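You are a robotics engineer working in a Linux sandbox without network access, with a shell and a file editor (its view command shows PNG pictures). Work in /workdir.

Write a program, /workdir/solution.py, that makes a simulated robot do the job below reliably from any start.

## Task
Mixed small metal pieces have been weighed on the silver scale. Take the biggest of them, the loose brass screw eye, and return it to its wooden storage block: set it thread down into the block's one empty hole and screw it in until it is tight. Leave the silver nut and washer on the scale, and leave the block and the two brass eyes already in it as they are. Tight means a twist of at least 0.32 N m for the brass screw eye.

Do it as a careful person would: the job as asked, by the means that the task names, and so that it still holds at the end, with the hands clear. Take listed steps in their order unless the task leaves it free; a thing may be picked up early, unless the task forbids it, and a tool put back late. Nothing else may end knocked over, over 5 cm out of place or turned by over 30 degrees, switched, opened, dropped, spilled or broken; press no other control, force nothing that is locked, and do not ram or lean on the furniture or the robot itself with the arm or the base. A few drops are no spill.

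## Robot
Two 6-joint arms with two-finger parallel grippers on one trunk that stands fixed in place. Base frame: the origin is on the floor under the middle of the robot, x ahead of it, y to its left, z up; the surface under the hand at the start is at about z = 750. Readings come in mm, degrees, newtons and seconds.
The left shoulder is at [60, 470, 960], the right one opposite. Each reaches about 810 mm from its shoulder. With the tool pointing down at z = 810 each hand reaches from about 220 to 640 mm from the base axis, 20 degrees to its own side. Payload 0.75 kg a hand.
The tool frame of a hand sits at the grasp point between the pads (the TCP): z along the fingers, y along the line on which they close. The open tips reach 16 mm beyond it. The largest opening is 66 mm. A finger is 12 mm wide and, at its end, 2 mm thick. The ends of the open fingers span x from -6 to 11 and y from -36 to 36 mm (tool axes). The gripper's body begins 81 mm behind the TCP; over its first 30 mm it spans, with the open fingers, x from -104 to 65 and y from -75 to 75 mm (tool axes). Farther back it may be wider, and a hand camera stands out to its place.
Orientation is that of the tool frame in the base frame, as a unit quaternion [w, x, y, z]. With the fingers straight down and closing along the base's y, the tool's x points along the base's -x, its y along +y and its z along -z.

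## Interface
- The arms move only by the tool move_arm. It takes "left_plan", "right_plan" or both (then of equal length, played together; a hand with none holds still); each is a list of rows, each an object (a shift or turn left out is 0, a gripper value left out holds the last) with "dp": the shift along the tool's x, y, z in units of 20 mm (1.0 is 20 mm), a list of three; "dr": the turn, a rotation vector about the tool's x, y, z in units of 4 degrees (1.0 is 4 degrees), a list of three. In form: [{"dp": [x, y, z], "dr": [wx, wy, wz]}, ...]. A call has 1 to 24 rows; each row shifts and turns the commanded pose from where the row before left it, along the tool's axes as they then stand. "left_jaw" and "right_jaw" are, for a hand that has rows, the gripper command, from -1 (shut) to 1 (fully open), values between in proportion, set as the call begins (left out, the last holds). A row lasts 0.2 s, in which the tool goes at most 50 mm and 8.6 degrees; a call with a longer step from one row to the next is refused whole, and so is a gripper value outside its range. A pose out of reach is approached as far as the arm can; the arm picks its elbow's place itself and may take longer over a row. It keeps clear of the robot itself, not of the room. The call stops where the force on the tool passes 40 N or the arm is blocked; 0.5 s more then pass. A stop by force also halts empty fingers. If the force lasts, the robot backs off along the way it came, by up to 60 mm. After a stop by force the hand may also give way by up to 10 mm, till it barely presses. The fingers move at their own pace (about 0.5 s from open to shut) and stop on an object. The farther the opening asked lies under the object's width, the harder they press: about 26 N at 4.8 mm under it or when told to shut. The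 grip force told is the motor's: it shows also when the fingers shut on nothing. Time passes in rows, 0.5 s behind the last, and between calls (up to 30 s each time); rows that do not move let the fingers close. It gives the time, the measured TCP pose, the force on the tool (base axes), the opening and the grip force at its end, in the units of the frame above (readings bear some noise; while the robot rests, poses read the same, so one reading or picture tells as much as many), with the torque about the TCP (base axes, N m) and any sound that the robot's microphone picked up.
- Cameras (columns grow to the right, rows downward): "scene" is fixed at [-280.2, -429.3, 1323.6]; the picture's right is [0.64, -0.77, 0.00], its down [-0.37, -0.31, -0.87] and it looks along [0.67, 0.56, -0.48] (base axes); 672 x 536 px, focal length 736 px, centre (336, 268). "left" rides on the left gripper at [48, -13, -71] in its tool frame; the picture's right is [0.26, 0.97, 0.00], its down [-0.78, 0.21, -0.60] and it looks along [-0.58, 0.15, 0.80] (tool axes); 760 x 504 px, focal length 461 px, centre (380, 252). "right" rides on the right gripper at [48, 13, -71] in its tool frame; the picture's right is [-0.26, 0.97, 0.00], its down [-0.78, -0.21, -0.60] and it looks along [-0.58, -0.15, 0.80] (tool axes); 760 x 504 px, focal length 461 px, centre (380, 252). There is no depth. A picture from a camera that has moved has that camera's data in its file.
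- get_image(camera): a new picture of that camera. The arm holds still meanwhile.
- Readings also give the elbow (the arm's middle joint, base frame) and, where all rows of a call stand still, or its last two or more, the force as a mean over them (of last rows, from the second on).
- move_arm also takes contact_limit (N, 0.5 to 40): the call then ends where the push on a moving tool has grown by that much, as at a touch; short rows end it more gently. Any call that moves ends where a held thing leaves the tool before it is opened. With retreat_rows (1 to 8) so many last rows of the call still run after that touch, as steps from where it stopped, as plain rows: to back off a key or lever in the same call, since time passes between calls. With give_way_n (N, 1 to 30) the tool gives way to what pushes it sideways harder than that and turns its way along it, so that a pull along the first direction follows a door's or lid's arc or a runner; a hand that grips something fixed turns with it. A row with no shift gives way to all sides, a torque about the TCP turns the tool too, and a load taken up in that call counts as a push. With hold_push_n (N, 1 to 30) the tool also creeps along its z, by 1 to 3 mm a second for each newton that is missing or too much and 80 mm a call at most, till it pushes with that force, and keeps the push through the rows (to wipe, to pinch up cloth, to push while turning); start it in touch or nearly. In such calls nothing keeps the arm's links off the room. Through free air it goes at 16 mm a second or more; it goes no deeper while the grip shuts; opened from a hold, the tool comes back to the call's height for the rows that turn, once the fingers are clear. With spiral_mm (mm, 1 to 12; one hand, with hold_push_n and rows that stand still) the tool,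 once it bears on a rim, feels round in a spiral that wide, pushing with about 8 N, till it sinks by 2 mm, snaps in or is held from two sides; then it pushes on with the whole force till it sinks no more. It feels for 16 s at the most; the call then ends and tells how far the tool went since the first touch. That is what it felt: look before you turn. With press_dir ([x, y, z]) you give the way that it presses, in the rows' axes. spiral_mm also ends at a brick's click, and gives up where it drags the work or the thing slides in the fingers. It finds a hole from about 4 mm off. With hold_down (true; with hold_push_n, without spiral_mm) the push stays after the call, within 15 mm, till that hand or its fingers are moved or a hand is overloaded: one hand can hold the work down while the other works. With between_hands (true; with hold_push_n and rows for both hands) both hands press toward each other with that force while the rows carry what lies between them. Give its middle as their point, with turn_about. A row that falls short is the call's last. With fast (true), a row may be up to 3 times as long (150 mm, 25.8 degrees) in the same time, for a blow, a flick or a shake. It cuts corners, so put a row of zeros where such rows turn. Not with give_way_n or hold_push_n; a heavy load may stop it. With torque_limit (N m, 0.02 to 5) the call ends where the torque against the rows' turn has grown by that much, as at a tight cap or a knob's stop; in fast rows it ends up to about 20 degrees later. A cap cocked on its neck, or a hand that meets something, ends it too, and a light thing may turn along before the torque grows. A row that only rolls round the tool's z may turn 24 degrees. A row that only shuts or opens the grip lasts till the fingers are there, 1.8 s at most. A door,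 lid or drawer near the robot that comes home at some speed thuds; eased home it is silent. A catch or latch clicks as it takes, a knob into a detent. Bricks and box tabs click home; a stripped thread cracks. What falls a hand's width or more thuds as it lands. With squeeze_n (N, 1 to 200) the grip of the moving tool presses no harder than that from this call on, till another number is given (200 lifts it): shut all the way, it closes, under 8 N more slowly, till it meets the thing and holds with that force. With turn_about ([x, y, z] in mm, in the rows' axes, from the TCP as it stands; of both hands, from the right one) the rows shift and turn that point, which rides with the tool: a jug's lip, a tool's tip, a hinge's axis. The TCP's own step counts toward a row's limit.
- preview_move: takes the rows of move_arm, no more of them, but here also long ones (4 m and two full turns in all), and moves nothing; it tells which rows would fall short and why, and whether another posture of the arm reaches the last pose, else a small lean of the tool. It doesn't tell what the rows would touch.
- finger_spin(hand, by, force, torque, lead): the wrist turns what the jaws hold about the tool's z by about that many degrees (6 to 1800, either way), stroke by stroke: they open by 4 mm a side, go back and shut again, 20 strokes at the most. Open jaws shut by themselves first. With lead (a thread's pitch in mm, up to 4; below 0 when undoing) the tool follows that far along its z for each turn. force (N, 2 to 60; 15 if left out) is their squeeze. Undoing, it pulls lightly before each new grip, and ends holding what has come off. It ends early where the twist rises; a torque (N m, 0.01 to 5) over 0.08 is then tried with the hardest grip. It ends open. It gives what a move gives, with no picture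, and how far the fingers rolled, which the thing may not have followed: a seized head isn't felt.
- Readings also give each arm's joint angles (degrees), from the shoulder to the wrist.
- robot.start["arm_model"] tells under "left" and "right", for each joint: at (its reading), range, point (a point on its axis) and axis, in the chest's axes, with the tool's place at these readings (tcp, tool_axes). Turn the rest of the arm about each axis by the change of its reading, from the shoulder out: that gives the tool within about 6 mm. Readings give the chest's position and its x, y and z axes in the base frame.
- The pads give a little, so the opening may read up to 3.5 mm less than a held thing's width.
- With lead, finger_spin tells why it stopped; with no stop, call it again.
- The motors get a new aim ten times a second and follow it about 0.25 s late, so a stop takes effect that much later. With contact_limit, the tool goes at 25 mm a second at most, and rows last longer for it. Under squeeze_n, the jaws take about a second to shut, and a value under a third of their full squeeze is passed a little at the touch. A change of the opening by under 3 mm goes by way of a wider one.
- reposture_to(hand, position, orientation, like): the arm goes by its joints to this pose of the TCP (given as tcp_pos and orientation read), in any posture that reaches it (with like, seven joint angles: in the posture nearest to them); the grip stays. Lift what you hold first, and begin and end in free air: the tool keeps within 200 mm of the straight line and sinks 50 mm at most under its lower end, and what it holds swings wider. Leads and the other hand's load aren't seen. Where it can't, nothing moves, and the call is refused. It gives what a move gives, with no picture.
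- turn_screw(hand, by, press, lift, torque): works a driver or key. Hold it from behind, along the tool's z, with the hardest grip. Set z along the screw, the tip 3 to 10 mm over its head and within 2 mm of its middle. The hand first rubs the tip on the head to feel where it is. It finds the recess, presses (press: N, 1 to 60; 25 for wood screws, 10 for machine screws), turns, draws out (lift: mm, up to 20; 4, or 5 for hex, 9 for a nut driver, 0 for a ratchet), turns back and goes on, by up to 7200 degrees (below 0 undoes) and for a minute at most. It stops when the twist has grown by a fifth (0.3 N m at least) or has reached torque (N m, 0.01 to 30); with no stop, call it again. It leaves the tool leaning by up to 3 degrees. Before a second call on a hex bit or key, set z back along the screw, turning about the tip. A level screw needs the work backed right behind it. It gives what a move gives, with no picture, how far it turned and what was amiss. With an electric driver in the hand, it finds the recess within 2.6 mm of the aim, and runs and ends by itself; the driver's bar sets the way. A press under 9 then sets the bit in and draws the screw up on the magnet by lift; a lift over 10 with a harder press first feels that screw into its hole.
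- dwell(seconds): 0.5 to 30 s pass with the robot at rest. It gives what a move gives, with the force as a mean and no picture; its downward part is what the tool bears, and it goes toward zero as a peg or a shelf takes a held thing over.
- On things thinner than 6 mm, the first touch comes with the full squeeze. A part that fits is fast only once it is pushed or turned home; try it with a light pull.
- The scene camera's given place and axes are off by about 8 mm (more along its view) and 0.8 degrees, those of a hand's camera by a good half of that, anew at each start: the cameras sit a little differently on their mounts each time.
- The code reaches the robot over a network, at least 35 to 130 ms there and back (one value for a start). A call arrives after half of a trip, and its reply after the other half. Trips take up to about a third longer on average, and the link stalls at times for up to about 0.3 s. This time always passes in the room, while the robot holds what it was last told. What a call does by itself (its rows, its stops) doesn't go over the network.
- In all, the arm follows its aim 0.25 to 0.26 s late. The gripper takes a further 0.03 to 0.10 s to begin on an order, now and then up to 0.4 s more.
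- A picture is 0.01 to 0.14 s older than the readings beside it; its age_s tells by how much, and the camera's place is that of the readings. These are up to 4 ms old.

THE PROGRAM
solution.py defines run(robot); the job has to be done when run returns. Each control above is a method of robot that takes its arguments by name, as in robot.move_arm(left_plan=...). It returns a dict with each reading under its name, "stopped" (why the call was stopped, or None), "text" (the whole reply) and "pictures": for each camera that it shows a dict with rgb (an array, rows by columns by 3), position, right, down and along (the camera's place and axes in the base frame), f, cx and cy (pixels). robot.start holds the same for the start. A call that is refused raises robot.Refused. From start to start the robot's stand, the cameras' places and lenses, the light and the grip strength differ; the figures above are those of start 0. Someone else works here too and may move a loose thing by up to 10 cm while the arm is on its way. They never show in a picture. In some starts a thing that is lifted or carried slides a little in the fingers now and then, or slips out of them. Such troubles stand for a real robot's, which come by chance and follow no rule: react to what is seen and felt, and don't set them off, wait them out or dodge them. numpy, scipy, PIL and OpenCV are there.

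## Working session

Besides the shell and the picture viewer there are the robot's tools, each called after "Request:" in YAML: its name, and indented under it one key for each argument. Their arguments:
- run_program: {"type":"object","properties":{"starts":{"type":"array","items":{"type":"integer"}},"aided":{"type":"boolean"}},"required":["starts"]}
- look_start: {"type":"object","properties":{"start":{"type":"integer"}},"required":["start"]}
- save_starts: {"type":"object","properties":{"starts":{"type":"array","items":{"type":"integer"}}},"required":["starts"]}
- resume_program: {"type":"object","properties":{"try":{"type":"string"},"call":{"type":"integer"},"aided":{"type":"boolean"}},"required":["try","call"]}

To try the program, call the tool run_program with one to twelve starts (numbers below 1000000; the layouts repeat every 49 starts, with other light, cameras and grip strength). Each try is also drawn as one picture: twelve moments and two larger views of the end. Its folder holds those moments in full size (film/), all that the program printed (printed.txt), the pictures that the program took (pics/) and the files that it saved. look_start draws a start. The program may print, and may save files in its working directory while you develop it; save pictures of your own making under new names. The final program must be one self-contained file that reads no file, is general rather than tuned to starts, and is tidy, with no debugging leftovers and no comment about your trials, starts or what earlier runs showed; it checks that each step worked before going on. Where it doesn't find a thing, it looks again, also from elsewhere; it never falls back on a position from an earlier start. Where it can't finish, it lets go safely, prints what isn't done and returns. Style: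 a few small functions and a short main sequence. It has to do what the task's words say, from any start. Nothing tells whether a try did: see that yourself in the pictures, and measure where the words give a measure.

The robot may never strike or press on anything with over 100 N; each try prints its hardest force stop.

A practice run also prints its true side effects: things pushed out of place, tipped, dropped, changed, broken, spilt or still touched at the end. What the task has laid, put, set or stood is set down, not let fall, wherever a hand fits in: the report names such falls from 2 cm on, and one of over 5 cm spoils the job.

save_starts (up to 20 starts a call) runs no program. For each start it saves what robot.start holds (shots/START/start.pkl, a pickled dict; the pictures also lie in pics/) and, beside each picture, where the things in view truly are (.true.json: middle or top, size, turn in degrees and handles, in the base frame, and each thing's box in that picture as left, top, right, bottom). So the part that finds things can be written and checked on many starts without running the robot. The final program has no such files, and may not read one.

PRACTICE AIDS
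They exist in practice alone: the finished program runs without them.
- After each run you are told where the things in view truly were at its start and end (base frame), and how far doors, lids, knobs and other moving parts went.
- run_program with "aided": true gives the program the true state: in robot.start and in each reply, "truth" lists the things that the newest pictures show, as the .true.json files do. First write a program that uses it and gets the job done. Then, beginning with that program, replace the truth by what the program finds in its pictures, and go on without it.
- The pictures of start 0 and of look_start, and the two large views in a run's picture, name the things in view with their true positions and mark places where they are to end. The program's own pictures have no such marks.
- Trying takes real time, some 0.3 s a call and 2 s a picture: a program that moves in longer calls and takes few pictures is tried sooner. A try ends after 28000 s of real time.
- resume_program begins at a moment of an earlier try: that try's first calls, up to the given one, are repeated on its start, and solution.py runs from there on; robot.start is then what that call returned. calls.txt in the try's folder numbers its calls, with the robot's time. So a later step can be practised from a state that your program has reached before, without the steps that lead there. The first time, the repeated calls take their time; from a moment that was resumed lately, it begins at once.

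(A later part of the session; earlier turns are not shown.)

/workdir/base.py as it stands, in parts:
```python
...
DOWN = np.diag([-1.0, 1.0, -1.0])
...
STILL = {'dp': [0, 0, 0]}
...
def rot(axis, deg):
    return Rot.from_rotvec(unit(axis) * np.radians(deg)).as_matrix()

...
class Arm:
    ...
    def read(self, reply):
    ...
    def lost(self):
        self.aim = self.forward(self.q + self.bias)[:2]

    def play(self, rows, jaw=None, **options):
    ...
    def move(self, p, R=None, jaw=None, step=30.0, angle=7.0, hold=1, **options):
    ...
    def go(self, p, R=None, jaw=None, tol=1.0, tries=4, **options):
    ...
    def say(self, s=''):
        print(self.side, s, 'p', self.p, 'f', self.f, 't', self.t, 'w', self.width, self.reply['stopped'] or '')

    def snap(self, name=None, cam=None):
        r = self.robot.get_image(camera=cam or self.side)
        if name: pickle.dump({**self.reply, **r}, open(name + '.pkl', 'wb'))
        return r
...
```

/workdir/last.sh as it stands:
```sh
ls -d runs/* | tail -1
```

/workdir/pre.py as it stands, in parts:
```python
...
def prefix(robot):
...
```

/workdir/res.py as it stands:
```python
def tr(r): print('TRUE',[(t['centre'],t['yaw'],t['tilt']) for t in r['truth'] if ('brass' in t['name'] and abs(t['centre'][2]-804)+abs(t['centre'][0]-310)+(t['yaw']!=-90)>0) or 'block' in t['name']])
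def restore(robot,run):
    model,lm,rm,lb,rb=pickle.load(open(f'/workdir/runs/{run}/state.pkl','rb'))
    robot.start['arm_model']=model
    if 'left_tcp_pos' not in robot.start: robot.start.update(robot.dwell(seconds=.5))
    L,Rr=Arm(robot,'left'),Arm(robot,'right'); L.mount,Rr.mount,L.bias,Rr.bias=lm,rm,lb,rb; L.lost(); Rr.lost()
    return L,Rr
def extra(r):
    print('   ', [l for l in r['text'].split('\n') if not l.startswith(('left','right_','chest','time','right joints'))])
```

View /workdir/v/m.png

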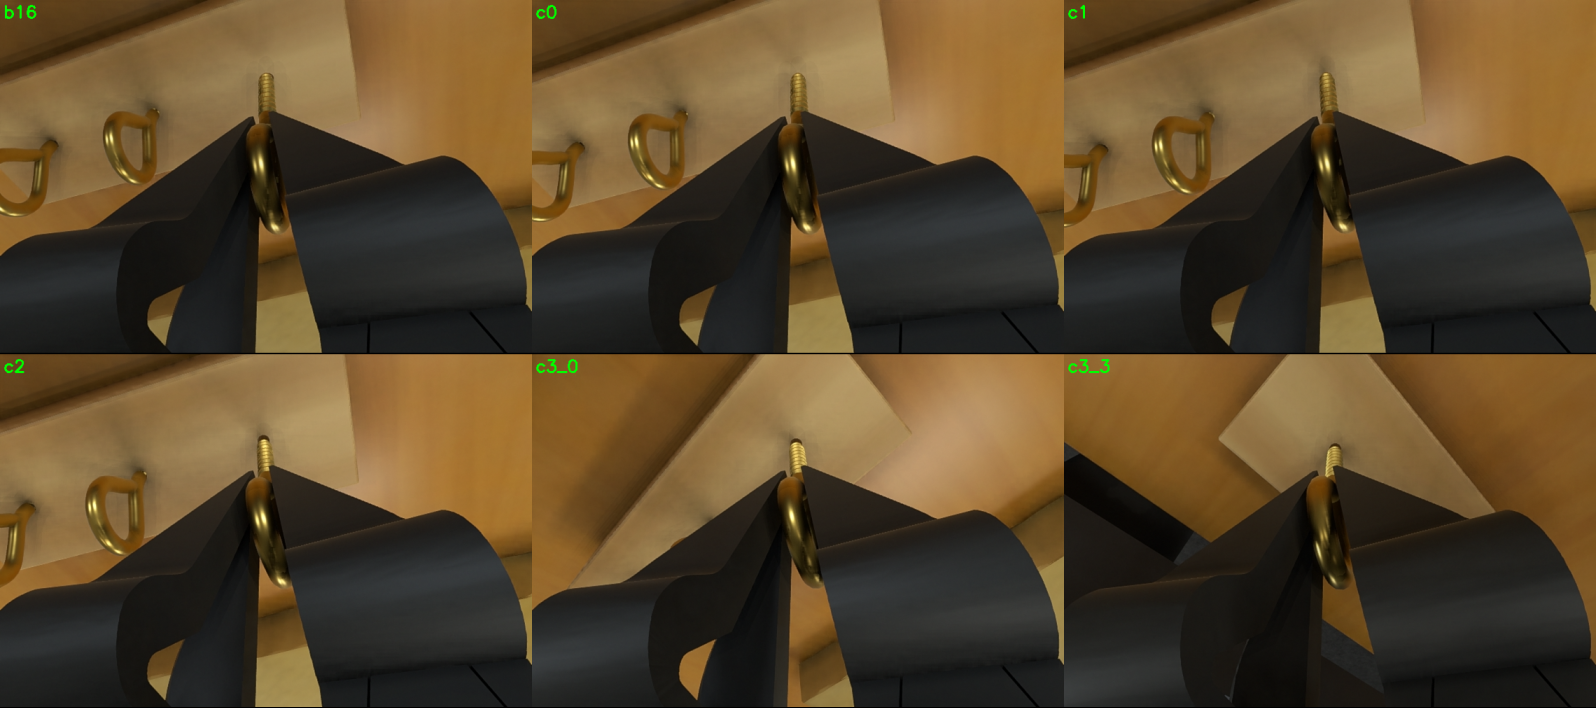

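```bash
cd /workdir; cat > exp8.py <<'E'
def tr2(r):
    b=[t for t in r['truth'] if 'block' in t['name']]; e=[t for t in r['truth'] if 'brass' in t['name']]
    e=sorted(e,key=lambda t:-t['centre'][1])[:1]
    return str([(t['centre'],t['yaw'],t['tilt']) for t in b+e]).replace('.0','')
def spin(A,deg,rate,**kw):
    n=int(np.ceil(abs(deg)/rate)); R=rot([0,0,1],deg)
    ok=A.play([{'dr':[0,0,deg/n/4]}]*n,**kw)
    if ok and not kw.get('hold_push_n'): A.aim=A.aim[0],A.aim[1]@R
    else: A.lost()
    return ok
def run(robot):
    L,A,hole=prefix(robot); print('======')
    A.go(A.p+[1,1,-4],DOWN,step=3); A.say('down'); print(tr2(A.snap()))
    A.move(A.p+[0,0,-3],DOWN,step=1); A.say('down'); print(tr2(A.snap()))
    A.play([STILL]*8,hold_push_n=3); A.say('push3'); print(tr2(A.snap()))
    A.play([STILL]*8,hold_push_n=8); A.say('push8'); print(tr2(A.snap()))
    for i in range(4):
        spin(A,20,7,hold_push_n=8); A.say(f'turn {np.degrees(A.q[5]):.0f}'); print(tr2(A.snap()))
    P=A.p.copy()
    for k in range(24):
        A.play([STILL]*2,jaw=0.4); A.lost()
        A.move(A.p+[0,0,.01]); spin(A,-90,22)
        s=tr2(A.snap(f'd{k}' if k%6==0 else None)); spin(A,-90,22)
        A.play([STILL]*3,jaw=-1)
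        w=A.width
        ok=spin(A,180,12,hold_push_n=6,torque_limit=.4)
        print(k,s,f'q6 {np.degrees(A.q[5]):.0f} w {w} {A.width}',A.p,A.f,A.t,A.reply['stopped']); 
        if not ok: extra(A.reply); break
    print(tr2(A.snap('e0')))
    for i in range(3):
        if np.degrees(A.q[5])>120:
            A.play([STILL]*2,jaw=0.4); A.lost(); spin(A,-180,22); A.play([STILL]*3,jaw=-1)
        for j in range(10):
            spin(A,5,2.5,hold_push_n=15); print(f'q6 {np.degrees(A.q[5]):.1f} w {A.width}',A.p,A.f,A.t,A.reply['stopped'],tr2(A.snap()) if j%2 else ''); 
            if 'sound' in A.reply['text'] or 'hear' in A.reply['text']: extra(A.reply)
    A.play([STILL]*2,jaw=0.4); A.lost(); A.move(A.p+[0,0,50])
E
cat base.py vis.py res.py pre.py exp8.py > solution.py
```

```text
(no output)
```

Request:
run_program:
  starts: [0]
  aided: true

```text
start 0: the program ran to its end; ended at 223 s after 178 calls; force stops 0; side effects: test block tipped; test block was pushed out of place; picture: runs/015_start0/film.png
truly, at the start (base frame, mm): test block middle [310.0, -130.0, 772.0], turned -90.0 degrees; brass screw eye middle [310.0, -190.0, 804.0], turned -90.0 degrees; brass screw eye middle [310.0, -130.0, 804.0], turned -90.0 degrees; brass screw eye middle [330.0, 191.0, 771.0], turned -95.0 degrees; parts scale tare button middle [244.0, 155.0, 769.0], slid to -0.0 (shut 0.0, open 2.0); parts scale middle [330.0, 210.0, 759.0], turned -90.0 degrees; nut middle [390.0, 250.0, 772.0], turned -90.0 degrees; washer middle [290.0, 265.0, 769.0], turned -90.0 degrees; spring clamp middle [647.0, 40.0, 796.0], turned 60.0 degrees; screw eye middle [646.0, -67.0, 793.0], turned -75.0 degrees; clamp lever middle [662.0, 33.0, 796.0], turned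 to -0.0 degrees (shut 0.0, open 27.0); clamp lever middle [709.0, -82.0, 796.0], turned to -0.0 degrees (shut 0.0, open 27.0); spring clamp middle [708.0, -66.0, 796.0], turned 1.0 degrees
truly, at the end (base frame, mm): test block middle [355.0, -180.0, 785.0], turned -89.0 degrees; brass screw eye middle [300.0, -121.0, 785.0], turned 91.0 degrees; brass screw eye middle [324.0, -180.0, 785.0], turned -89.0 degrees; brass screw eye middle [325.0, -240.0, 785.0], turned -89.0 degrees; washer middle [290.0, 265.0, 769.0], turned -90.0 degrees; nut middle [390.0, 250.0, 772.0], turned -90.0 degrees; parts scale middle [330.0, 210.0, 759.0], turned -90.0 degrees; parts scale tare button middle [244.0, 155.0, 769.0], slid to -0.0 (shut 0.0, open 2.0); clamp tray middle [512.0, 410.0, 766.0], turned -90.0 degrees; screw eye middle [650.0, -63.0, 793.0], turned -75.0 degrees; spring clamp middle [654.0, 44.0, 796.0], turned 50.0 degrees; clamp lever middle [667.0, 34.0, 796.0], turned to -0.0 degrees (shut 0.0, open 27.0); eye tray middle [512.0, 565.0, 766.0], turned -90.0 degrees; foam pad middle [690.0, 12.0, 770.0]; clamp lever middle [714.0, -78.0, 796.0], turned to -0.0 degrees (shut 0.0, open 27.0); spring clamp middle [714.0, -62.0, 796.0], turned -3.0 degrees
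truly, parts that move: parts scale tare button slides from 0 (shut) to 2 (open) mm: -0 at the start, -0 to -0 on the way, -0 at the end; clamp lever turns from 0 (shut) to 27 (open) degrees: -0 at the start, -0 to -0 on the way, -0 at the end; clamp lever turns from 0 (shut) to 27 (open) degrees: -0 at the start, -0 to -0 on the way, -0 at the end; clamp lever turns from 0 (shut) to 27 (open) degrees: -0 at the start, -0 to -0 on the way, -0 at the end; clamp lever turns from 0 (shut) to 27 (open) degrees: -0 at the start, -0 to -0 on the way, -0 at the end; clamp lever turns from 0 (shut) to 27 (open) degrees: -0 at the start, -0 to -0 on the way, -0 at the end; clamp lever turns from 0 (shut) to 27 (open) degrees: -0 at the start, -0 to -0 on the way, -0 at the end; clamp lever turns from 0 (shut) to 27 (open) degrees: -0 at the start, -0 to -0 on the way, -0 at the end
 [ 0.4  9.7 19.6] [-1.38 -1.09  0.83] None 
q6 -13.7 w 0.1 [314.2 -48.9 790.8] [-3.   3.3 19.6] [-1.16 -1.4   0.87] None [([410, -119, 772], -57, 0), ([378, -68, 827], -140, 0)]
q6 -8.6 w 0.1 [314.8 -48.8 791.4] [-3.1  3.2 19.9] [-1.18 -1.39  0.73] None 
q6 -3.9 w 0.1 [315.8 -49.  791.8] [-0.9  6.9 21.3] [-1.7  -1.16  0.84] None [([409, -130, 772], -57, 0), ([376, -80, 827], -150, 0)]
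q6 1.8 w 0.1 [317.3 -49.4 791.9] [ 1.9  9.  20.8] [-1.53 -1.17  0.68] None 
q6 6.4 w 0.1 [318.1 -49.5 792.5] [ 4.5 13.7 21.8] [-2.21 -0.99  0.88] None [([406, -141, 772], -56, 0), ([372, -91, 827], -159, 0)]
q6 11.5 w 0.1 [318.2 -50.3 793.5] [ 4.1 12.9 22. ] [-2.24 -1.02  0.84] None 
q6 16.4 w 0.1 [317.8 -49.4 795.4] [ 4.2 13.8 23.5] [-2.08 -1.35  0.85] None [([402, -148, 774], -55, 3), ([366, -100, 828], -169, 3)]
q6 22.0 w 0.1 [317.4 -49.4 797.5] [ 3.1 11.6 24.9] [-2.36 -1.09  0.59] None 
q6 27.4 w 0.1 [315.7 -49.9 800. ] [-0.7 10.7 22.9] [-2.14 -1.54  0.62] None [([400, -151, 778], -55, 9), ([358, -107, 831], 179, 9)]
q6 33.5 w 0.1 [314.8 -51.  801.2] [ 0.3  9.9 23.8] [-2.05 -1.31  0.34] None 
q6 39.4 w 0.1 [314.9 -52.3 802.3] [ 3.5 11.7 23. ] [-1.66 -1.05  0.09] None [([397, -154, 782], -55, 17), ([349, -113, 833], 165, 17)]
q6 44.9 w 0.1 [315.  -54.5 802.6] [ 0.9  9.9 19.9] [-1.49 -0.96  0.04] None 
q6 50.5 w 0.1 [315.3 -57.4 802.2] [ 0.9  5.  19.2] [-1.02 -0.61 -0.06] None [([393, -156, 785], -55, 24), ([341, -120, 834], 152, 24)]
q6 55.2 w 0.1 [315.9 -60.4 801.6] [-0.8 -0.1 18.9] [-1.06 -0.54 -0.06] None 
q6 60.2 w 0.1 [317.3 -63.3 800.3] [ 5.1  5.4 22.9] [-1.64  0.04 -0.06] None [([390, -158, 787], -55, 30), ([334, -124, 834], 140, 30)]
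q6 64.5 w 0.1 [319.9 -65.4 800. ] [-0.2 -6.5 17.2] [-0.24 -0.07  0.15] None 
q6 69.1 w 0.1 [319.8 -65.7 799.6] [ 2.5 -3.6 17.7] [-0.57  0.    0.28] None [([383, -163, 788], -59, 33), ([327, -127, 833], 131, 33)]
q6 74.4 w 0.1 [319.2 -65.9 799. ] [-2.  -9.2 16.9] [-0.28 -0.21  0.24] None 
q6 79.4 w 0.1 [317.9 -66.3 798.1] [ 1.6 -2.5 18.6] [-0.89  0.22  0.21] None [([368, -171, 789], -68, 36), ([317, -127, 832], 121, 36)]
q6 84.6 w 0.1 [316.7 -65.6 797. ] [ 1.6 -1.9 19.3] [-0.8   0.21  0.2 ] None 
q6 90.1 w 0.1 [311.8 -65.5 790.3] [-2.9 -2.6 12.4] [-0.56  0.25 -0.06] None [([359, -174, 791], -76, 46), ([306, -125, 828], 117, 46)]
q6 95.7 w 0.1 [310.5 -65.3 782.3] [-4.3 -3.3  7.8] [-0.42 -0.04 -0.05] None 
q6 99.9 w 0.1 [311.2 -65.9 770.3] [-2.1 -1.9  5.2] [-0.33  0.27 -0.01] None [([355, -180, 785], -89, 90), ([300, -121, 785], 91, 90)]
```

```bash
cd /workdir; sed -n '/======/,$p' runs/015_start0/printed.txt | cut -c1-230 | head -42
```

```text
======
right go [311.1 -72.2 865.7] n=1 err [ 0.  -0.6  0.5] [-0.11 -0.11 -0.11] p [311.1 -72.8 866.2] f [ -8.2 -12.8   0.9] t [-0.28  0.29 -0.12] w 5.1 
right down p [311.1 -72.8 866.2] f [ -8.2 -12.8   0.9] t [-0.28  0.29 -0.12] w 5.1 
[([310, -130, 772], -90, 0), ([310, -71, 844], -93, 3)]
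right down p [311.5 -72.9 862.7] f [0.5 2.8 6.1] t [-0.38  0.13  0.  ] w 5.1 
[([310, -130, 772], -90, 0), ([311, -71, 841], -93, 3)]
right push3 p [310.8 -72.6 859.7] f [-2.7 -2.4  5.6] t [ 0.27 -0.29  0.  ] w 5.1 
[([310, -130, 772], -90, 0), ([310, -70, 838], -91, 0)]
right push8 p [311.  -72.4 859.7] f [-1.4 -1.7 10.9] t [-0.2   0.08  0.  ] w 5.1 
[([311, -130, 772], -90, 0), ([310, -70, 838], -91, 0)]
right turn 77 p [311.  -72.2 859.5] f [-1.9 -3.8  9.9] t [-0.25 -0.04  0.06] w 5.1 
[([311, -130, 772], -90, 0), ([311, -70, 838], -111, 0)]
right turn 97 p [311.3 -71.7 859.2] f [-0.3  0.6 15.9] t [-0.47  0.21  0.04] w 5.1 
[([311, -130, 772], -90, 0), ([311, -70, 838], -131, 0)]
right turn 117 p [311.5 -71.4 858.9] f [-1.   0.5 10.2] t [-0.37  0.17 -0.01] w 5.1 
[([311, -130, 772], -90, 0), ([311, -70, 838], -151, 0)]
right turn 137 p [312.  -71.1 858.6] f [ 2.8  6.3 13.9] t [-0.37  0.27  0.02] w 5.1 
[([311, -130, 772], -90, 0), ([311, -70, 837], -171, 0)]
0 [([311, -130, 772], -90, 0), ([311, -70, 837], -171, 0)] q6 137 w 5.5 5.6 [311.9 -70.9 850.1] [ 2.2  5.2 12.3] [-0.33  0.29 -0.04] None
1 [([311, -130, 772], -90, 0), ([311, -70, 836], 8, 0)] q6 137 w 5.6 5.6 [311.6 -70.3 843.3] [-6.3 -7.7  8.7] [ 0.06  0.16 -0.05] None
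2 [([310, -130, 772], -90, 0), ([311, -70, 834], -173, 0)] q6 137 w 4.9 4.9 [312.3 -70.2 834.2] [ 0.3  3.2 12.7] [-0.46  0.14  0.08] None
3 [([311, -130, 772], -90, 0), ([311, -70, 832], 9, 0)] q6 136 w 5.1 5.1 [311.6 -70.6 824.1] [-4.5 -3.8  7. ] [-0.13 -0.02  0.1 ] None
4 [([310, -130, 772], -90, 0), ([310, -70, 831], -169, 0)] q6 137 w 5.1 5.1 [311.7 -70.4 815.9] [-1.8 -1.2  9.4] [-0.17  0.24 -0.05] None
5 [([314, -130, 772], -91, 0), ([315, -70, 829], 16, 0)] q6 136 w 0.0 0.0 [315.6 -70.  812. ] [2.9 2.9 9.6] [-0.38  0.3   0.22] None
6 [([326, -140, 772], -89, 0), ([326, -80, 827], -151, 0)] q6 136 w 0.0 0.0 [314.7 -72.6 811.6] [ 2.5  1.6 11.9] [-0.27  0.48  0.23] None
7 [([369, -140, 772], -52, 0), ([332, -93, 827], -104, 0)] q6 136 w 0.3 0.3 [317.3 -74.9 813.4] [ 3.3 -1.4 11.1] [-0.01  0.47  0.16] None
8 [([376, -141, 772], -51, 0), ([338, -94, 827], -139, 0)] q6 130 w 0.0 0.0 [310.9 -68.6 793.7] [-4.5 -6.1 -0.7] [ 0.29 -0.25  0.02] stopped in row 15 (right hand): the torque grew by the amount asked; the commanded pose is now th
    ['stopped in row 15 (right hand): the torque grew by the amount asked; the commanded pose is now the measured one']
[([396, -98, 772], -52, 0), ([358, -51, 827], -105, 0)]
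q6 -45.1 w 0.1 [312.4 -65.9 791.7] [-5.7 -9.6  7.9] [-0.34  0.05  0.09] None 
q6 -40.8 w 0.1 [312.2 -59.9 790.3] [-5.3 -5.4 13.9] [-0.35 -0.6   0.27] None [([410, -96, 772], -57, 0), ([377, -45, 827], -115, 0)]
q6 -36.6 w 0.1 [311.7 -55.7 790.1] [-5.1  0.  14.4] [-0.57 -0.93  0.52] None 
q6 -32.1 w 0.1 [312.  -52.9 789.8] [-2.   5.8 16.6] [-0.95 -0.85  0.67] None [([410, -100, 772], -57, 0), ([378, -50, 827], -123, 0)]
q6 -27.4 w 0.1 [312.2 -52.2 790.2] [-7.1 -1.  18.7] [-0.62 -1.26  0.62] None 
q6 -22.6 w 0.1 [313.1 -50.1 790.2] [-1.4  6.8 18.9] [-1.11 -0.98  0.69] None [([411, -109, 772], -57, 0), ([378, -59, 827], -132, 0)]
q6 -18.6 w 0.1 [313.6 -49.7 790.4] [ 0.4  9.7 19.6] [-1.38 -1.09  0.83] None 
q6 -13.7 w 0.1 [314.2 -48.9 790.8] [-3.   3.3 19.6] [-1.16 -1.4   0.87] None [([410, -119, 772], -57, 0), ([378, -68, 827], -140, 0)]
q6 -8.6 w 0.1 [314.8 -48.8 791.4] [-3.1  3.2 19.9] [-1.18 -1.39  0.73] None 
q6 -3.9 w 0.1 [315.8 -49.  791.8] [-0.9  6.9 21.3] [-1.7  -1.16  0.84] None [([409, -130, 772], -57, 0), ([376, -80, 827], -150, 0)]
q6 1.8 w 0.1 [317.3 -49.4 791.9] [ 1.9  9.  20.8] [-1.53 -1.17  0.68] None 
q6 6.4 w 0.1 [318.1 -49.5 792.5] [ 4.5 13.7 21.8] [-2.21 -0.99  0.88] None [([406, -141, 772], -56, 0), ([372, -91, 827], -159, 0)]
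q6 11.5 w 0.1 [318.2 -50.3 793.5] [ 4.1 12.9 22. ] [-2.24 -1.02  0.84] None 
```

```bash
cd /workdir; python3 - <<'E'
s=open('exp8.py').read()
s=s[:s.index('def run')]
open('res2.py','w').write(s)
E
cat > exp9.py <<'E'
def run(robot):
    L,A,hole=prefix(robot); print('======')
    A.go(A.p+[1,1,-4],DOWN,step=3)
    A.move(A.p+[0,0,-3],DOWN,step=1); A.say('down'); print(tr2(A.snap()))
    A.play([STILL]*8,hold_push_n=3); A.say('push3'); A.lost(); print(tr2(A.snap()))
    P=A.p.copy()
    spin(A,80,10,hold_push_n=4); A.say('turn'); P[2]-=80/360*3.5
    R1=DOWN@rot([0,0,1],80); R0=DOWN@rot([0,0,1],-100)
    for k in range(24):
        A.play([STILL]*2,jaw=0.4); p0=A.p
        A.go(P,R1,tries=2); spin(A,-90,22)
        s=tr2(A.snap(f'd{k}' if k%6==0 else None)); spin(A,-90,22); A.go(P,R0,tries=3)
        A.play([STILL]*3,jaw=-1)
        w=A.width; p1=A.p
        if w<3: return
        P[2]-=1.75
        A.move(P-[0,0,1],R0@rot([0,0,1],3))
        T=[]
        for j in range(3):
            ok=spin(A,59,8,torque_limit=.25); T.append(A.t[2])
            if not ok: break
        print('###',k,s,f'q6 {np.degrees(A.q[5]):.0f} w {w} {A.width}',p0,p1,A.p,A.f,A.t,T,A.reply['stopped']); 
        if not ok: break
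    print('###',tr2(A.snap('e0')))
    for i in range(2):
        if np.degrees(A.q[5])>100:
            R1=A.R; A.play([STILL]*2,jaw=0.4); A.go(P,R1); spin(A,-180,22); A.go(P); A.play([STILL]*3,jaw=-1)
        for j in range(12):
            spin(A,4,2,hold_push_n=12); print(f'### q6 {np.degrees(A.q[5]):.1f} w {A.width}',A.p,A.f,A.t,A.reply['stopped'],tr2(A.snap()) if j%2 else ''); 
            if 'sound' in A.reply['text'] or 'hear' in A.reply['text']: extra(A.reply)
            if A.width<3: return
    A.play([STILL]*2,jaw=0.4); A.lost(); A.move(A.p+[0,0,50])
E
cat base.py vis.py res.py res2.py pre.py exp9.py > solution.py
```

```text
(no output)
```

Request:
run_program:
  starts: [0]
  aided: true

```text
start 0: the program ran to its end; ended at 464 s after 332 calls; force stops 0; side effects: test block is still touched; picture: runs/016_start0/film.png
truly, at the start (base frame, mm): test block middle [310.0, -130.0, 772.0], turned -90.0 degrees; brass screw eye middle [310.0, -190.0, 804.0], turned -90.0 degrees; brass screw eye middle [310.0, -130.0, 804.0], turned -90.0 degrees; brass screw eye middle [330.0, 191.0, 771.0], turned -95.0 degrees; parts scale tare button middle [244.0, 155.0, 769.0], slid to -0.0 (shut 0.0, open 2.0); parts scale middle [330.0, 210.0, 759.0], turned -90.0 degrees; nut middle [390.0, 250.0, 772.0], turned -90.0 degrees; washer middle [290.0, 265.0, 769.0], turned -90.0 degrees; spring clamp middle [647.0, 40.0, 796.0], turned 60.0 degrees; screw eye middle [646.0, -67.0, 793.0], turned -75.0 degrees; clamp lever middle [662.0, 33.0, 796.0], turned to -0.0 degrees (shut 0.0, open 27.0); clamp lever middle [709.0, -82.0, 796.0], turned to -0.0 degrees (shut 0.0, open 27.0); spring clamp middle [708.0, -66.0, 796.0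], turned 1.0 degrees
truly, at the end (base frame, mm): test block middle [278.0, -131.0, 772.0], turned -148.0 degrees; brass screw eye middle [329.0, -99.0, 804.0], turned -144.0 degrees; brass screw eye middle [278.0, -131.0, 804.0], turned -148.0 degrees; brass screw eye middle [228.0, -163.0, 804.0], turned -148.0 degrees; washer middle [290.0, 265.0, 769.0], turned -90.0 degrees; nut middle [390.0, 250.0, 772.0], turned -90.0 degrees; parts scale middle [330.0, 210.0, 759.0], turned -90.0 degrees; parts scale tare button middle [244.0, 155.0, 769.0], slid to -0.0 (shut 0.0, open 2.0); clamp tray middle [512.0, 410.0, 766.0], turned -90.0 degrees; screw eye middle [646.0, -67.0, 793.0], turned -75.0 degrees; spring clamp middle [647.0, 40.0, 796.0], turned 60.0 degrees; clamp lever middle [662.0, 33.0, 796.0], turned to -0.0 degrees (shut 0.0, open 27.0); foam pad middle [685.0, 8.0, 770.0]; eye tray middle [512.0, 565.0, 766.0], turned -90.0 degrees; spring clamp middle [708.0, -66.0, 796.0], turned 1.0 degrees; clamp lever middle [709.0, -82.0, 796.0], turned to -0.0 degrees (shut 0.0, open 27.0)
truly, parts that move: parts scale tare button slides from 0 (shut) to 2 (open) mm: -0 at the start, -0 to -0 on the way, -0 at the end; clamp lever turns from 0 (shut) to 27 (open) degrees: -0 at the start, -0 to -0 on the way, -0 at the end; clamp lever turns from 0 (shut) to 27 (open) degrees: -0 at the start, -0 to -0 on the way, -0 at the end; clamp lever turns from 0 (shut) to 27 (open) degrees: -0 at the start, -0 to -0 on the way, -0 at the end
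.7] [309.9 -71.  828.9] [ 3.7  5.8 11. ] [-0.38  0.25  0.  ] [np.float64(-0.06), np.float64(-0.01), np.float64(0.0)] None
right go [309.8  -71.7  828.52] n=1 err [0.4  0.1  0.58] [ 0.09 -0.07 -0.1 ] p [310.2 -71.6 829.1] f [2.  2.8 2. ] t [-0.03  0.12 -0.05] w 46.4 
right go [309.8  -71.7  828.52] n=3 err [-0.5  -0.4  -2.52] [-0.35  0.29 -0.1 ] p [309.3 -72.1 826. ] f [ -8.5 -13.5   1.5] t [ 0.32 -0.23 -0.03] w 46.4 
### 18 [([308, -129, 772], -91, 0), ([308, -69, 807], -172, 0)] q6 137 w 5.2 5.6 [309.6 -71.1 829. ] [309.6 -72.3 826.1] [307.8 -71.5 826. ] [ 4.5  7.5 -4. ] [-0.14 -0.01  0.1 ] [np.float64(0.11), np.float64(-0.04), np.float64(0.1)] None
right go [309.8  -71.7  826.77] n=2 err [-0.4  -0.3  -2.87] [-0.28  0.38 -0.02] p [309.4 -72.  823.9] f [ -9.1 -13.5   1.4] t [ 0.39 -0.13 -0.02] w 45.7 
right go [309.8  -71.7  826.77] n=3 err [-0.7  -0.8  -1.27] [-0.18  0.15  0.23] p [309.1 -72.5 825.5] f [10.2 15.6 -4.4] t [-0.35  0.08  0.06] w 45.7 
### 19 [([307, -130, 772], -90, 0), ([306, -70, 805], 9, 0)] q6 119 w 5.2 9.1 [307.8 -71.2 825.9] [308.5 -72.8 825.4] [314.8 -73.  824.3] [6.7 8.6 3.2] [-0.38  0.65  0.32] [np.float64(0.04), np.float64(0.2), np.float64(0.32)] stopped in row 7 (right hand): the torque grew by the amount asked; the commanded pose is now the measured one
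### [([271, -113, 773], -137, 0), ([315, -72, 804], -134, 0)]
right go [309.8  -71.7  825.02] n=4 err [1.3  0.6  0.88] [ 0.25 -0.02  0.1 ] p [311.1 -71.1 825.9] f [ -9.4 -14.1   1.8] t [ 0.31 -0.3   0.07] w 46.6 
right go [309.8  -71.7  825.02] n=4 err [0.1  0.9  0.38] [ 0.1  -0.06 -0.1 ] p [309.9 -70.8 825.4] f [ 4.9  6.7 -1.4] t [ 0.02 -0.15  0.06] w 46.6 
### q6 -57.7 w 8.8 [314.2 -71.7 824.2] [3.7 1.4 7.2] [-0.57  0.03  0.6 ] None 
### q6 -53.5 w 9.3 [314.3 -70.5 823.4] [-0.2 -4.5 13.6] [-0.61  0.48  0.48] None [([272, -115, 772], -139, 0), ([317, -76, 804], -135, 0)]
### q6 -49.6 w 8.3 [314.1 -68.7 820.7] [ 1.5 -1.6 12.1] [-0.74  0.43  0.64] None 
### q6 -45.6 w 9.1 [314.5 -67.  819.5] [ 4.   2.4 15.6] [-0.72  0.43  0.55] None [([272, -117, 772], -140, 0), ([318, -78, 804], -136, 0)]
### q6 -41.2 w 9.6 [315.1 -66.4 818.8] [ 1.  -1.1 12.8] [-0.63  0.62  0.48] None 
### q6 -37.3 w 9.5 [316.  -65.4 817.4] [ 4.9  3.9 12.9] [-0.59  0.67  0.43] None [([272, -117, 772], -140, 0), ([318, -79, 804], -136, 0)]
### q6 -32.3 w 0.0 [319.3 -68.8 811.8] [6.7 9.8 4.7] [-0.44  0.21 -0.02] stopped in row 2 (right hand): the held thing left the tool; the commanded pose is now the measured one
```

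```bash
cd /workdir; grep -A1 '###' $(sh last.sh)/printed.txt | grep -v '^right go\|^--' | cut -c1-260
```

```text
### 0 [([309, -129, 772], -90, 0), ([309, -69, 837], -171, 0)] q6 138 w 5.3 5.3 [310.2 -70.7 860.2] [309.8 -70.9 859.3] [309.8 -72.1 857. ] [-2.4 -1.8  9.5] [ 0.09 -0.25  0.07] [np.float64(0.05), np.float64(0.07), np.float64(0.07)] None
### 1 [([308, -129, 772], -90, 0), ([308, -69, 836], 8, 0)] q6 137 w 4.9 4.9 [309.5 -72.2 857.1] [310.1 -72.2 857.5] [309.4 -70.8 855.7] [-1.3 -1.8  7.8] [-0.32 -0.01  0.08] [np.float64(0.12), np.float64(0.11), np.float64(0.08)] None
### 2 [([308, -130, 772], -90, 0), ([308, -70, 834], -171, 0)] q6 138 w 5.5 5.5 [309.2 -70.8 855.6] [309.9 -71.1 856.5] [310.2 -72.3 854.4] [ 4.9  6.5 14.7] [-0.42  0.23  0.04] [np.float64(0.01), np.float64(0.0), np.float64(0.04)] None
### 3 [([308, -129, 772], -90, 0), ([308, -69, 832], 8, 0)] q6 138 w 5.1 5.1 [309.9 -72.6 854.5] [309.8 -70.8 854.5] [310.2 -72.6 852.5] [-3.4 -2.3 13.2] [ 0.1  -0.29  0.08] [np.float64(0.06), np.float64(0.01), np.float64(0.08)] None
### 4 [([308, -129, 772], -90, 0), ([309, -69, 831], -172, 0)] q6 138 w 5.2 5.3 [309.8 -72.7 852.6] [309.8 -72.7 852. ] [310.1 -70.3 851.3] [-3.2 -5.8  2.5] [-0.32  0.07  0.03] [np.float64(0.11), np.float64(0.09), np.float64(0.03)] None
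### 5 [([309, -129, 772], -90, 0), ([309, -69, 829], 9, 0)] q6 138 w 5.0 5.0 [310.1 -70.1 851.3] [309.8 -72.  851.6] [310.1 -71.7 849.9] [ 0.  -0.6  6.7] [-0.19  0.08  0.02] [np.float64(0.0), np.float64(0.01), np.float64(0.02)] None
### 6 [([308, -129, 772], -90, 0), ([309, -69, 827], -172, 0)] q6 137 w 5.3 5.4 [309.8 -71.8 849.9] [310.  -71.3 850.5] [310.1 -72.  848.5] [-5.2 -9.   4. ] [ 0.26 -0.31  0.03] [np.float64(-0.01), np.float64(-0.02), np.float64(0.03)] None
### 7 [([308, -129, 772], -90, 0), ([309, -69, 825], 8, 0)] q6 137 w 5.0 5.0 [309.8 -72.1 848.6] [309.1 -73.  845.8] [309.7 -70.1 844.4] [-6.1 -8.6  1. ] [ 0.02 -0.32  0.12] [np.float64(-0.01), np.float64(-0.02), np.float64(0.12)] None
### 8 [([308, -129, 772], -90, 0), ([309, -69, 824], -171, 0)] q6 138 w 5.2 5.2 [309.5 -70.1 844.3] [309.9 -70.9 846.5] [310.4 -72.  844.5] [1.6 0.7 6.6] [-0.07  0.16 -0.01] [np.float64(-0.01), np.float64(0.02), np.float64(-0.01)] None
### 9 [([308, -129, 772], -90, 0), ([309, -69, 822], 8, 0)] q6 137 w 5.3 5.3 [310.5 -71.7 844.5] [310.  -72.  844.4] [309.1 -71.3 842.3] [-4.9 -8.2  3.4] [ 0.18 -0.13  0.02] [np.float64(-0.04), np.float64(-0.02), np.float64(0.02)] None
### 10 [([308, -129, 772], -90, 0), ([308, -69, 820], -172, 0)] q6 138 w 5.6 5.6 [309.  -71.4 842.5] [309.7 -71.8 842.3] [310.  -71.1 840.5] [-1.  -3.5  5.6] [-0.18  0.17 -0.01] [np.float64(-0.01), np.float64(-0.01), np.float64(-0.01)] None
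### 11 [([308, -129, 772], -90, 0), ([309, -69, 819], 8, 0)] q6 137 w 5.4 5.4 [309.8 -71.4 840.5] [309.7 -71.4 840.6] [309.8 -71.3 838.7] [0.  0.  8.9] [-0.35  0.18 -0.01] [np.float64(0.04), np.float64(-0.03), np.float64(-0.01)] None
### 12 [([308, -129, 772], -90, 0), ([308, -69, 817], -172, 0)] q6 137 w 5.3 5.3 [309.5 -71.4 838.8] [308.7 -73.7 836. ] [310.2 -71.3 835.5] [-5.3 -7.1  1.3] [-0.19 -0.07  0.09] [np.float64(0.1), np.float64(0.11), np.float64(0.09)] None
### 13 [([309, -131, 772], -90, 0), ([309, -71, 815], 9, 0)] q6 137 w 5.2 5.2 [310.1 -71.3 835.2] [309.3 -72.  837. ] [310.7 -72.3 835.1] [-5.5 -8.   5.5] [-0.09 -0.18  0.12] [np.float64(-0.02), np.float64(0.02), np.float64(0.12)] None
### 14 [([308, -129, 772], -91, 0), ([309, -69, 814], -172, 0)] q6 138 w 5.2 5.2 [310.5 -72.4 835.1] [311.6 -70.5 837.3] [311.6 -71.6 834.8] [3.3 3.3 8.8] [-0.28  0.23  0.01] [np.float64(-0.01), np.float64(-0.03), np.float64(0.01)] None
### 15 [([309, -129, 772], -91, 0), ([310, -69, 812], 8, 0)] q6 137 w 5.1 5.1 [311.8 -71.2 834.7] [310.  -72.  834.1] [309.8 -70.4 832. ] [-3.4 -0.7  7.1] [-0.34  0.04  0.03] [np.float64(0.01), np.float64(0.12), np.float64(0.03)] None
### 16 [([308, -129, 772], -91, 0), ([309, -69, 810], -171, 0)] q6 137 w 5.4 5.4 [309.6 -70.4 832. ] [310.2 -71.6 831.5] [310.4 -70.8 829.8] [-5.4 -8.5  3.7] [ 0.14 -0.07 -0.03] [np.float64(-0.05), np.float64(0.0), np.float64(-0.03)] None
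### 17 [([308, -129, 772], -91, 0), ([309, -69, 808], 8, 0)] q6 137 w 5.3 5.3 [310.1 -70.9 829.8] [309.8 -71.5 830.7] [309.9 -71.  828.9] [ 3.7  5.8 11. ] [-0.38  0.25  0.  ] [np.float64(-0.06), np.float64(-0.01), np.float64(0.0)] None
### 18 [([308, -129, 772], -91, 0), ([308, -69, 807], -172, 0)] q6 137 w 5.2 5.6 [309.6 -71.1 829. ] [309.6 -72.3 826.1] [307.8 -71.5 826. ] [ 4.5  7.5 -4. ] [-0.14 -0.01  0.1 ] [np.float64(0.11), np.float64(-0.04), np.float64(0.1)] None
### 19 [([307, -130, 772], -90, 0), ([306, -70, 805], 9, 0)] q6 119 w 5.2 9.1 [307.8 -71.2 825.9] [308.5 -72.8 825.4] [314.8 -73.  824.3] [6.7 8.6 3.2] [-0.38  0.65  0.32] [np.float64(0.04), np.float64(0.2), np.float64(0.32)] stopped in row 7 (right hand): the
### [([271, -113, 773], -137, 0), ([315, -72, 804], -134, 0)]
### q6 -57.7 w 8.8 [314.2 -71.7 824.2] [3.7 1.4 7.2] [-0.57  0.03  0.6 ] None 
### q6 -53.5 w 9.3 [314.3 -70.5 823.4] [-0.2 -4.5 13.6] [-0.61  0.48  0.48] None [([272, -115, 772], -139, 0), ([317, -76, 804], -135, 0)]
### q6 -49.6 w 8.3 [314.1 -68.7 820.7] [ 1.5 -1.6 12.1] [-0.74  0.43  0.64] None 
### q6 -45.6 w 9.1 [314.5 -67.  819.5] [ 4.   2.4 15.6] [-0.72  0.43  0.55] None [([272, -117, 772], -140, 0), ([318, -78, 804], -136, 0)]
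### q6 -41.2 w 9.6 [315.1 -66.4 818.8] [ 1.  -1.1 12.8] [-0.63  0.62  0.48] None 
### q6 -37.3 w 9.5 [316.  -65.4 817.4] [ 4.9  3.9 12.9] [-0.59  0.67  0.43] None [([272, -117, 772], -140, 0), ([318, -79, 804], -136, 0)]
### q6 -32.3 w 0.0 [319.3 -68.8 811.8] [6.7 9.8 4.7] [-0.44  0.21 -0.02] stopped in row 2 (right hand): the held thing left the tool; the commanded pose is now the measured one 
```

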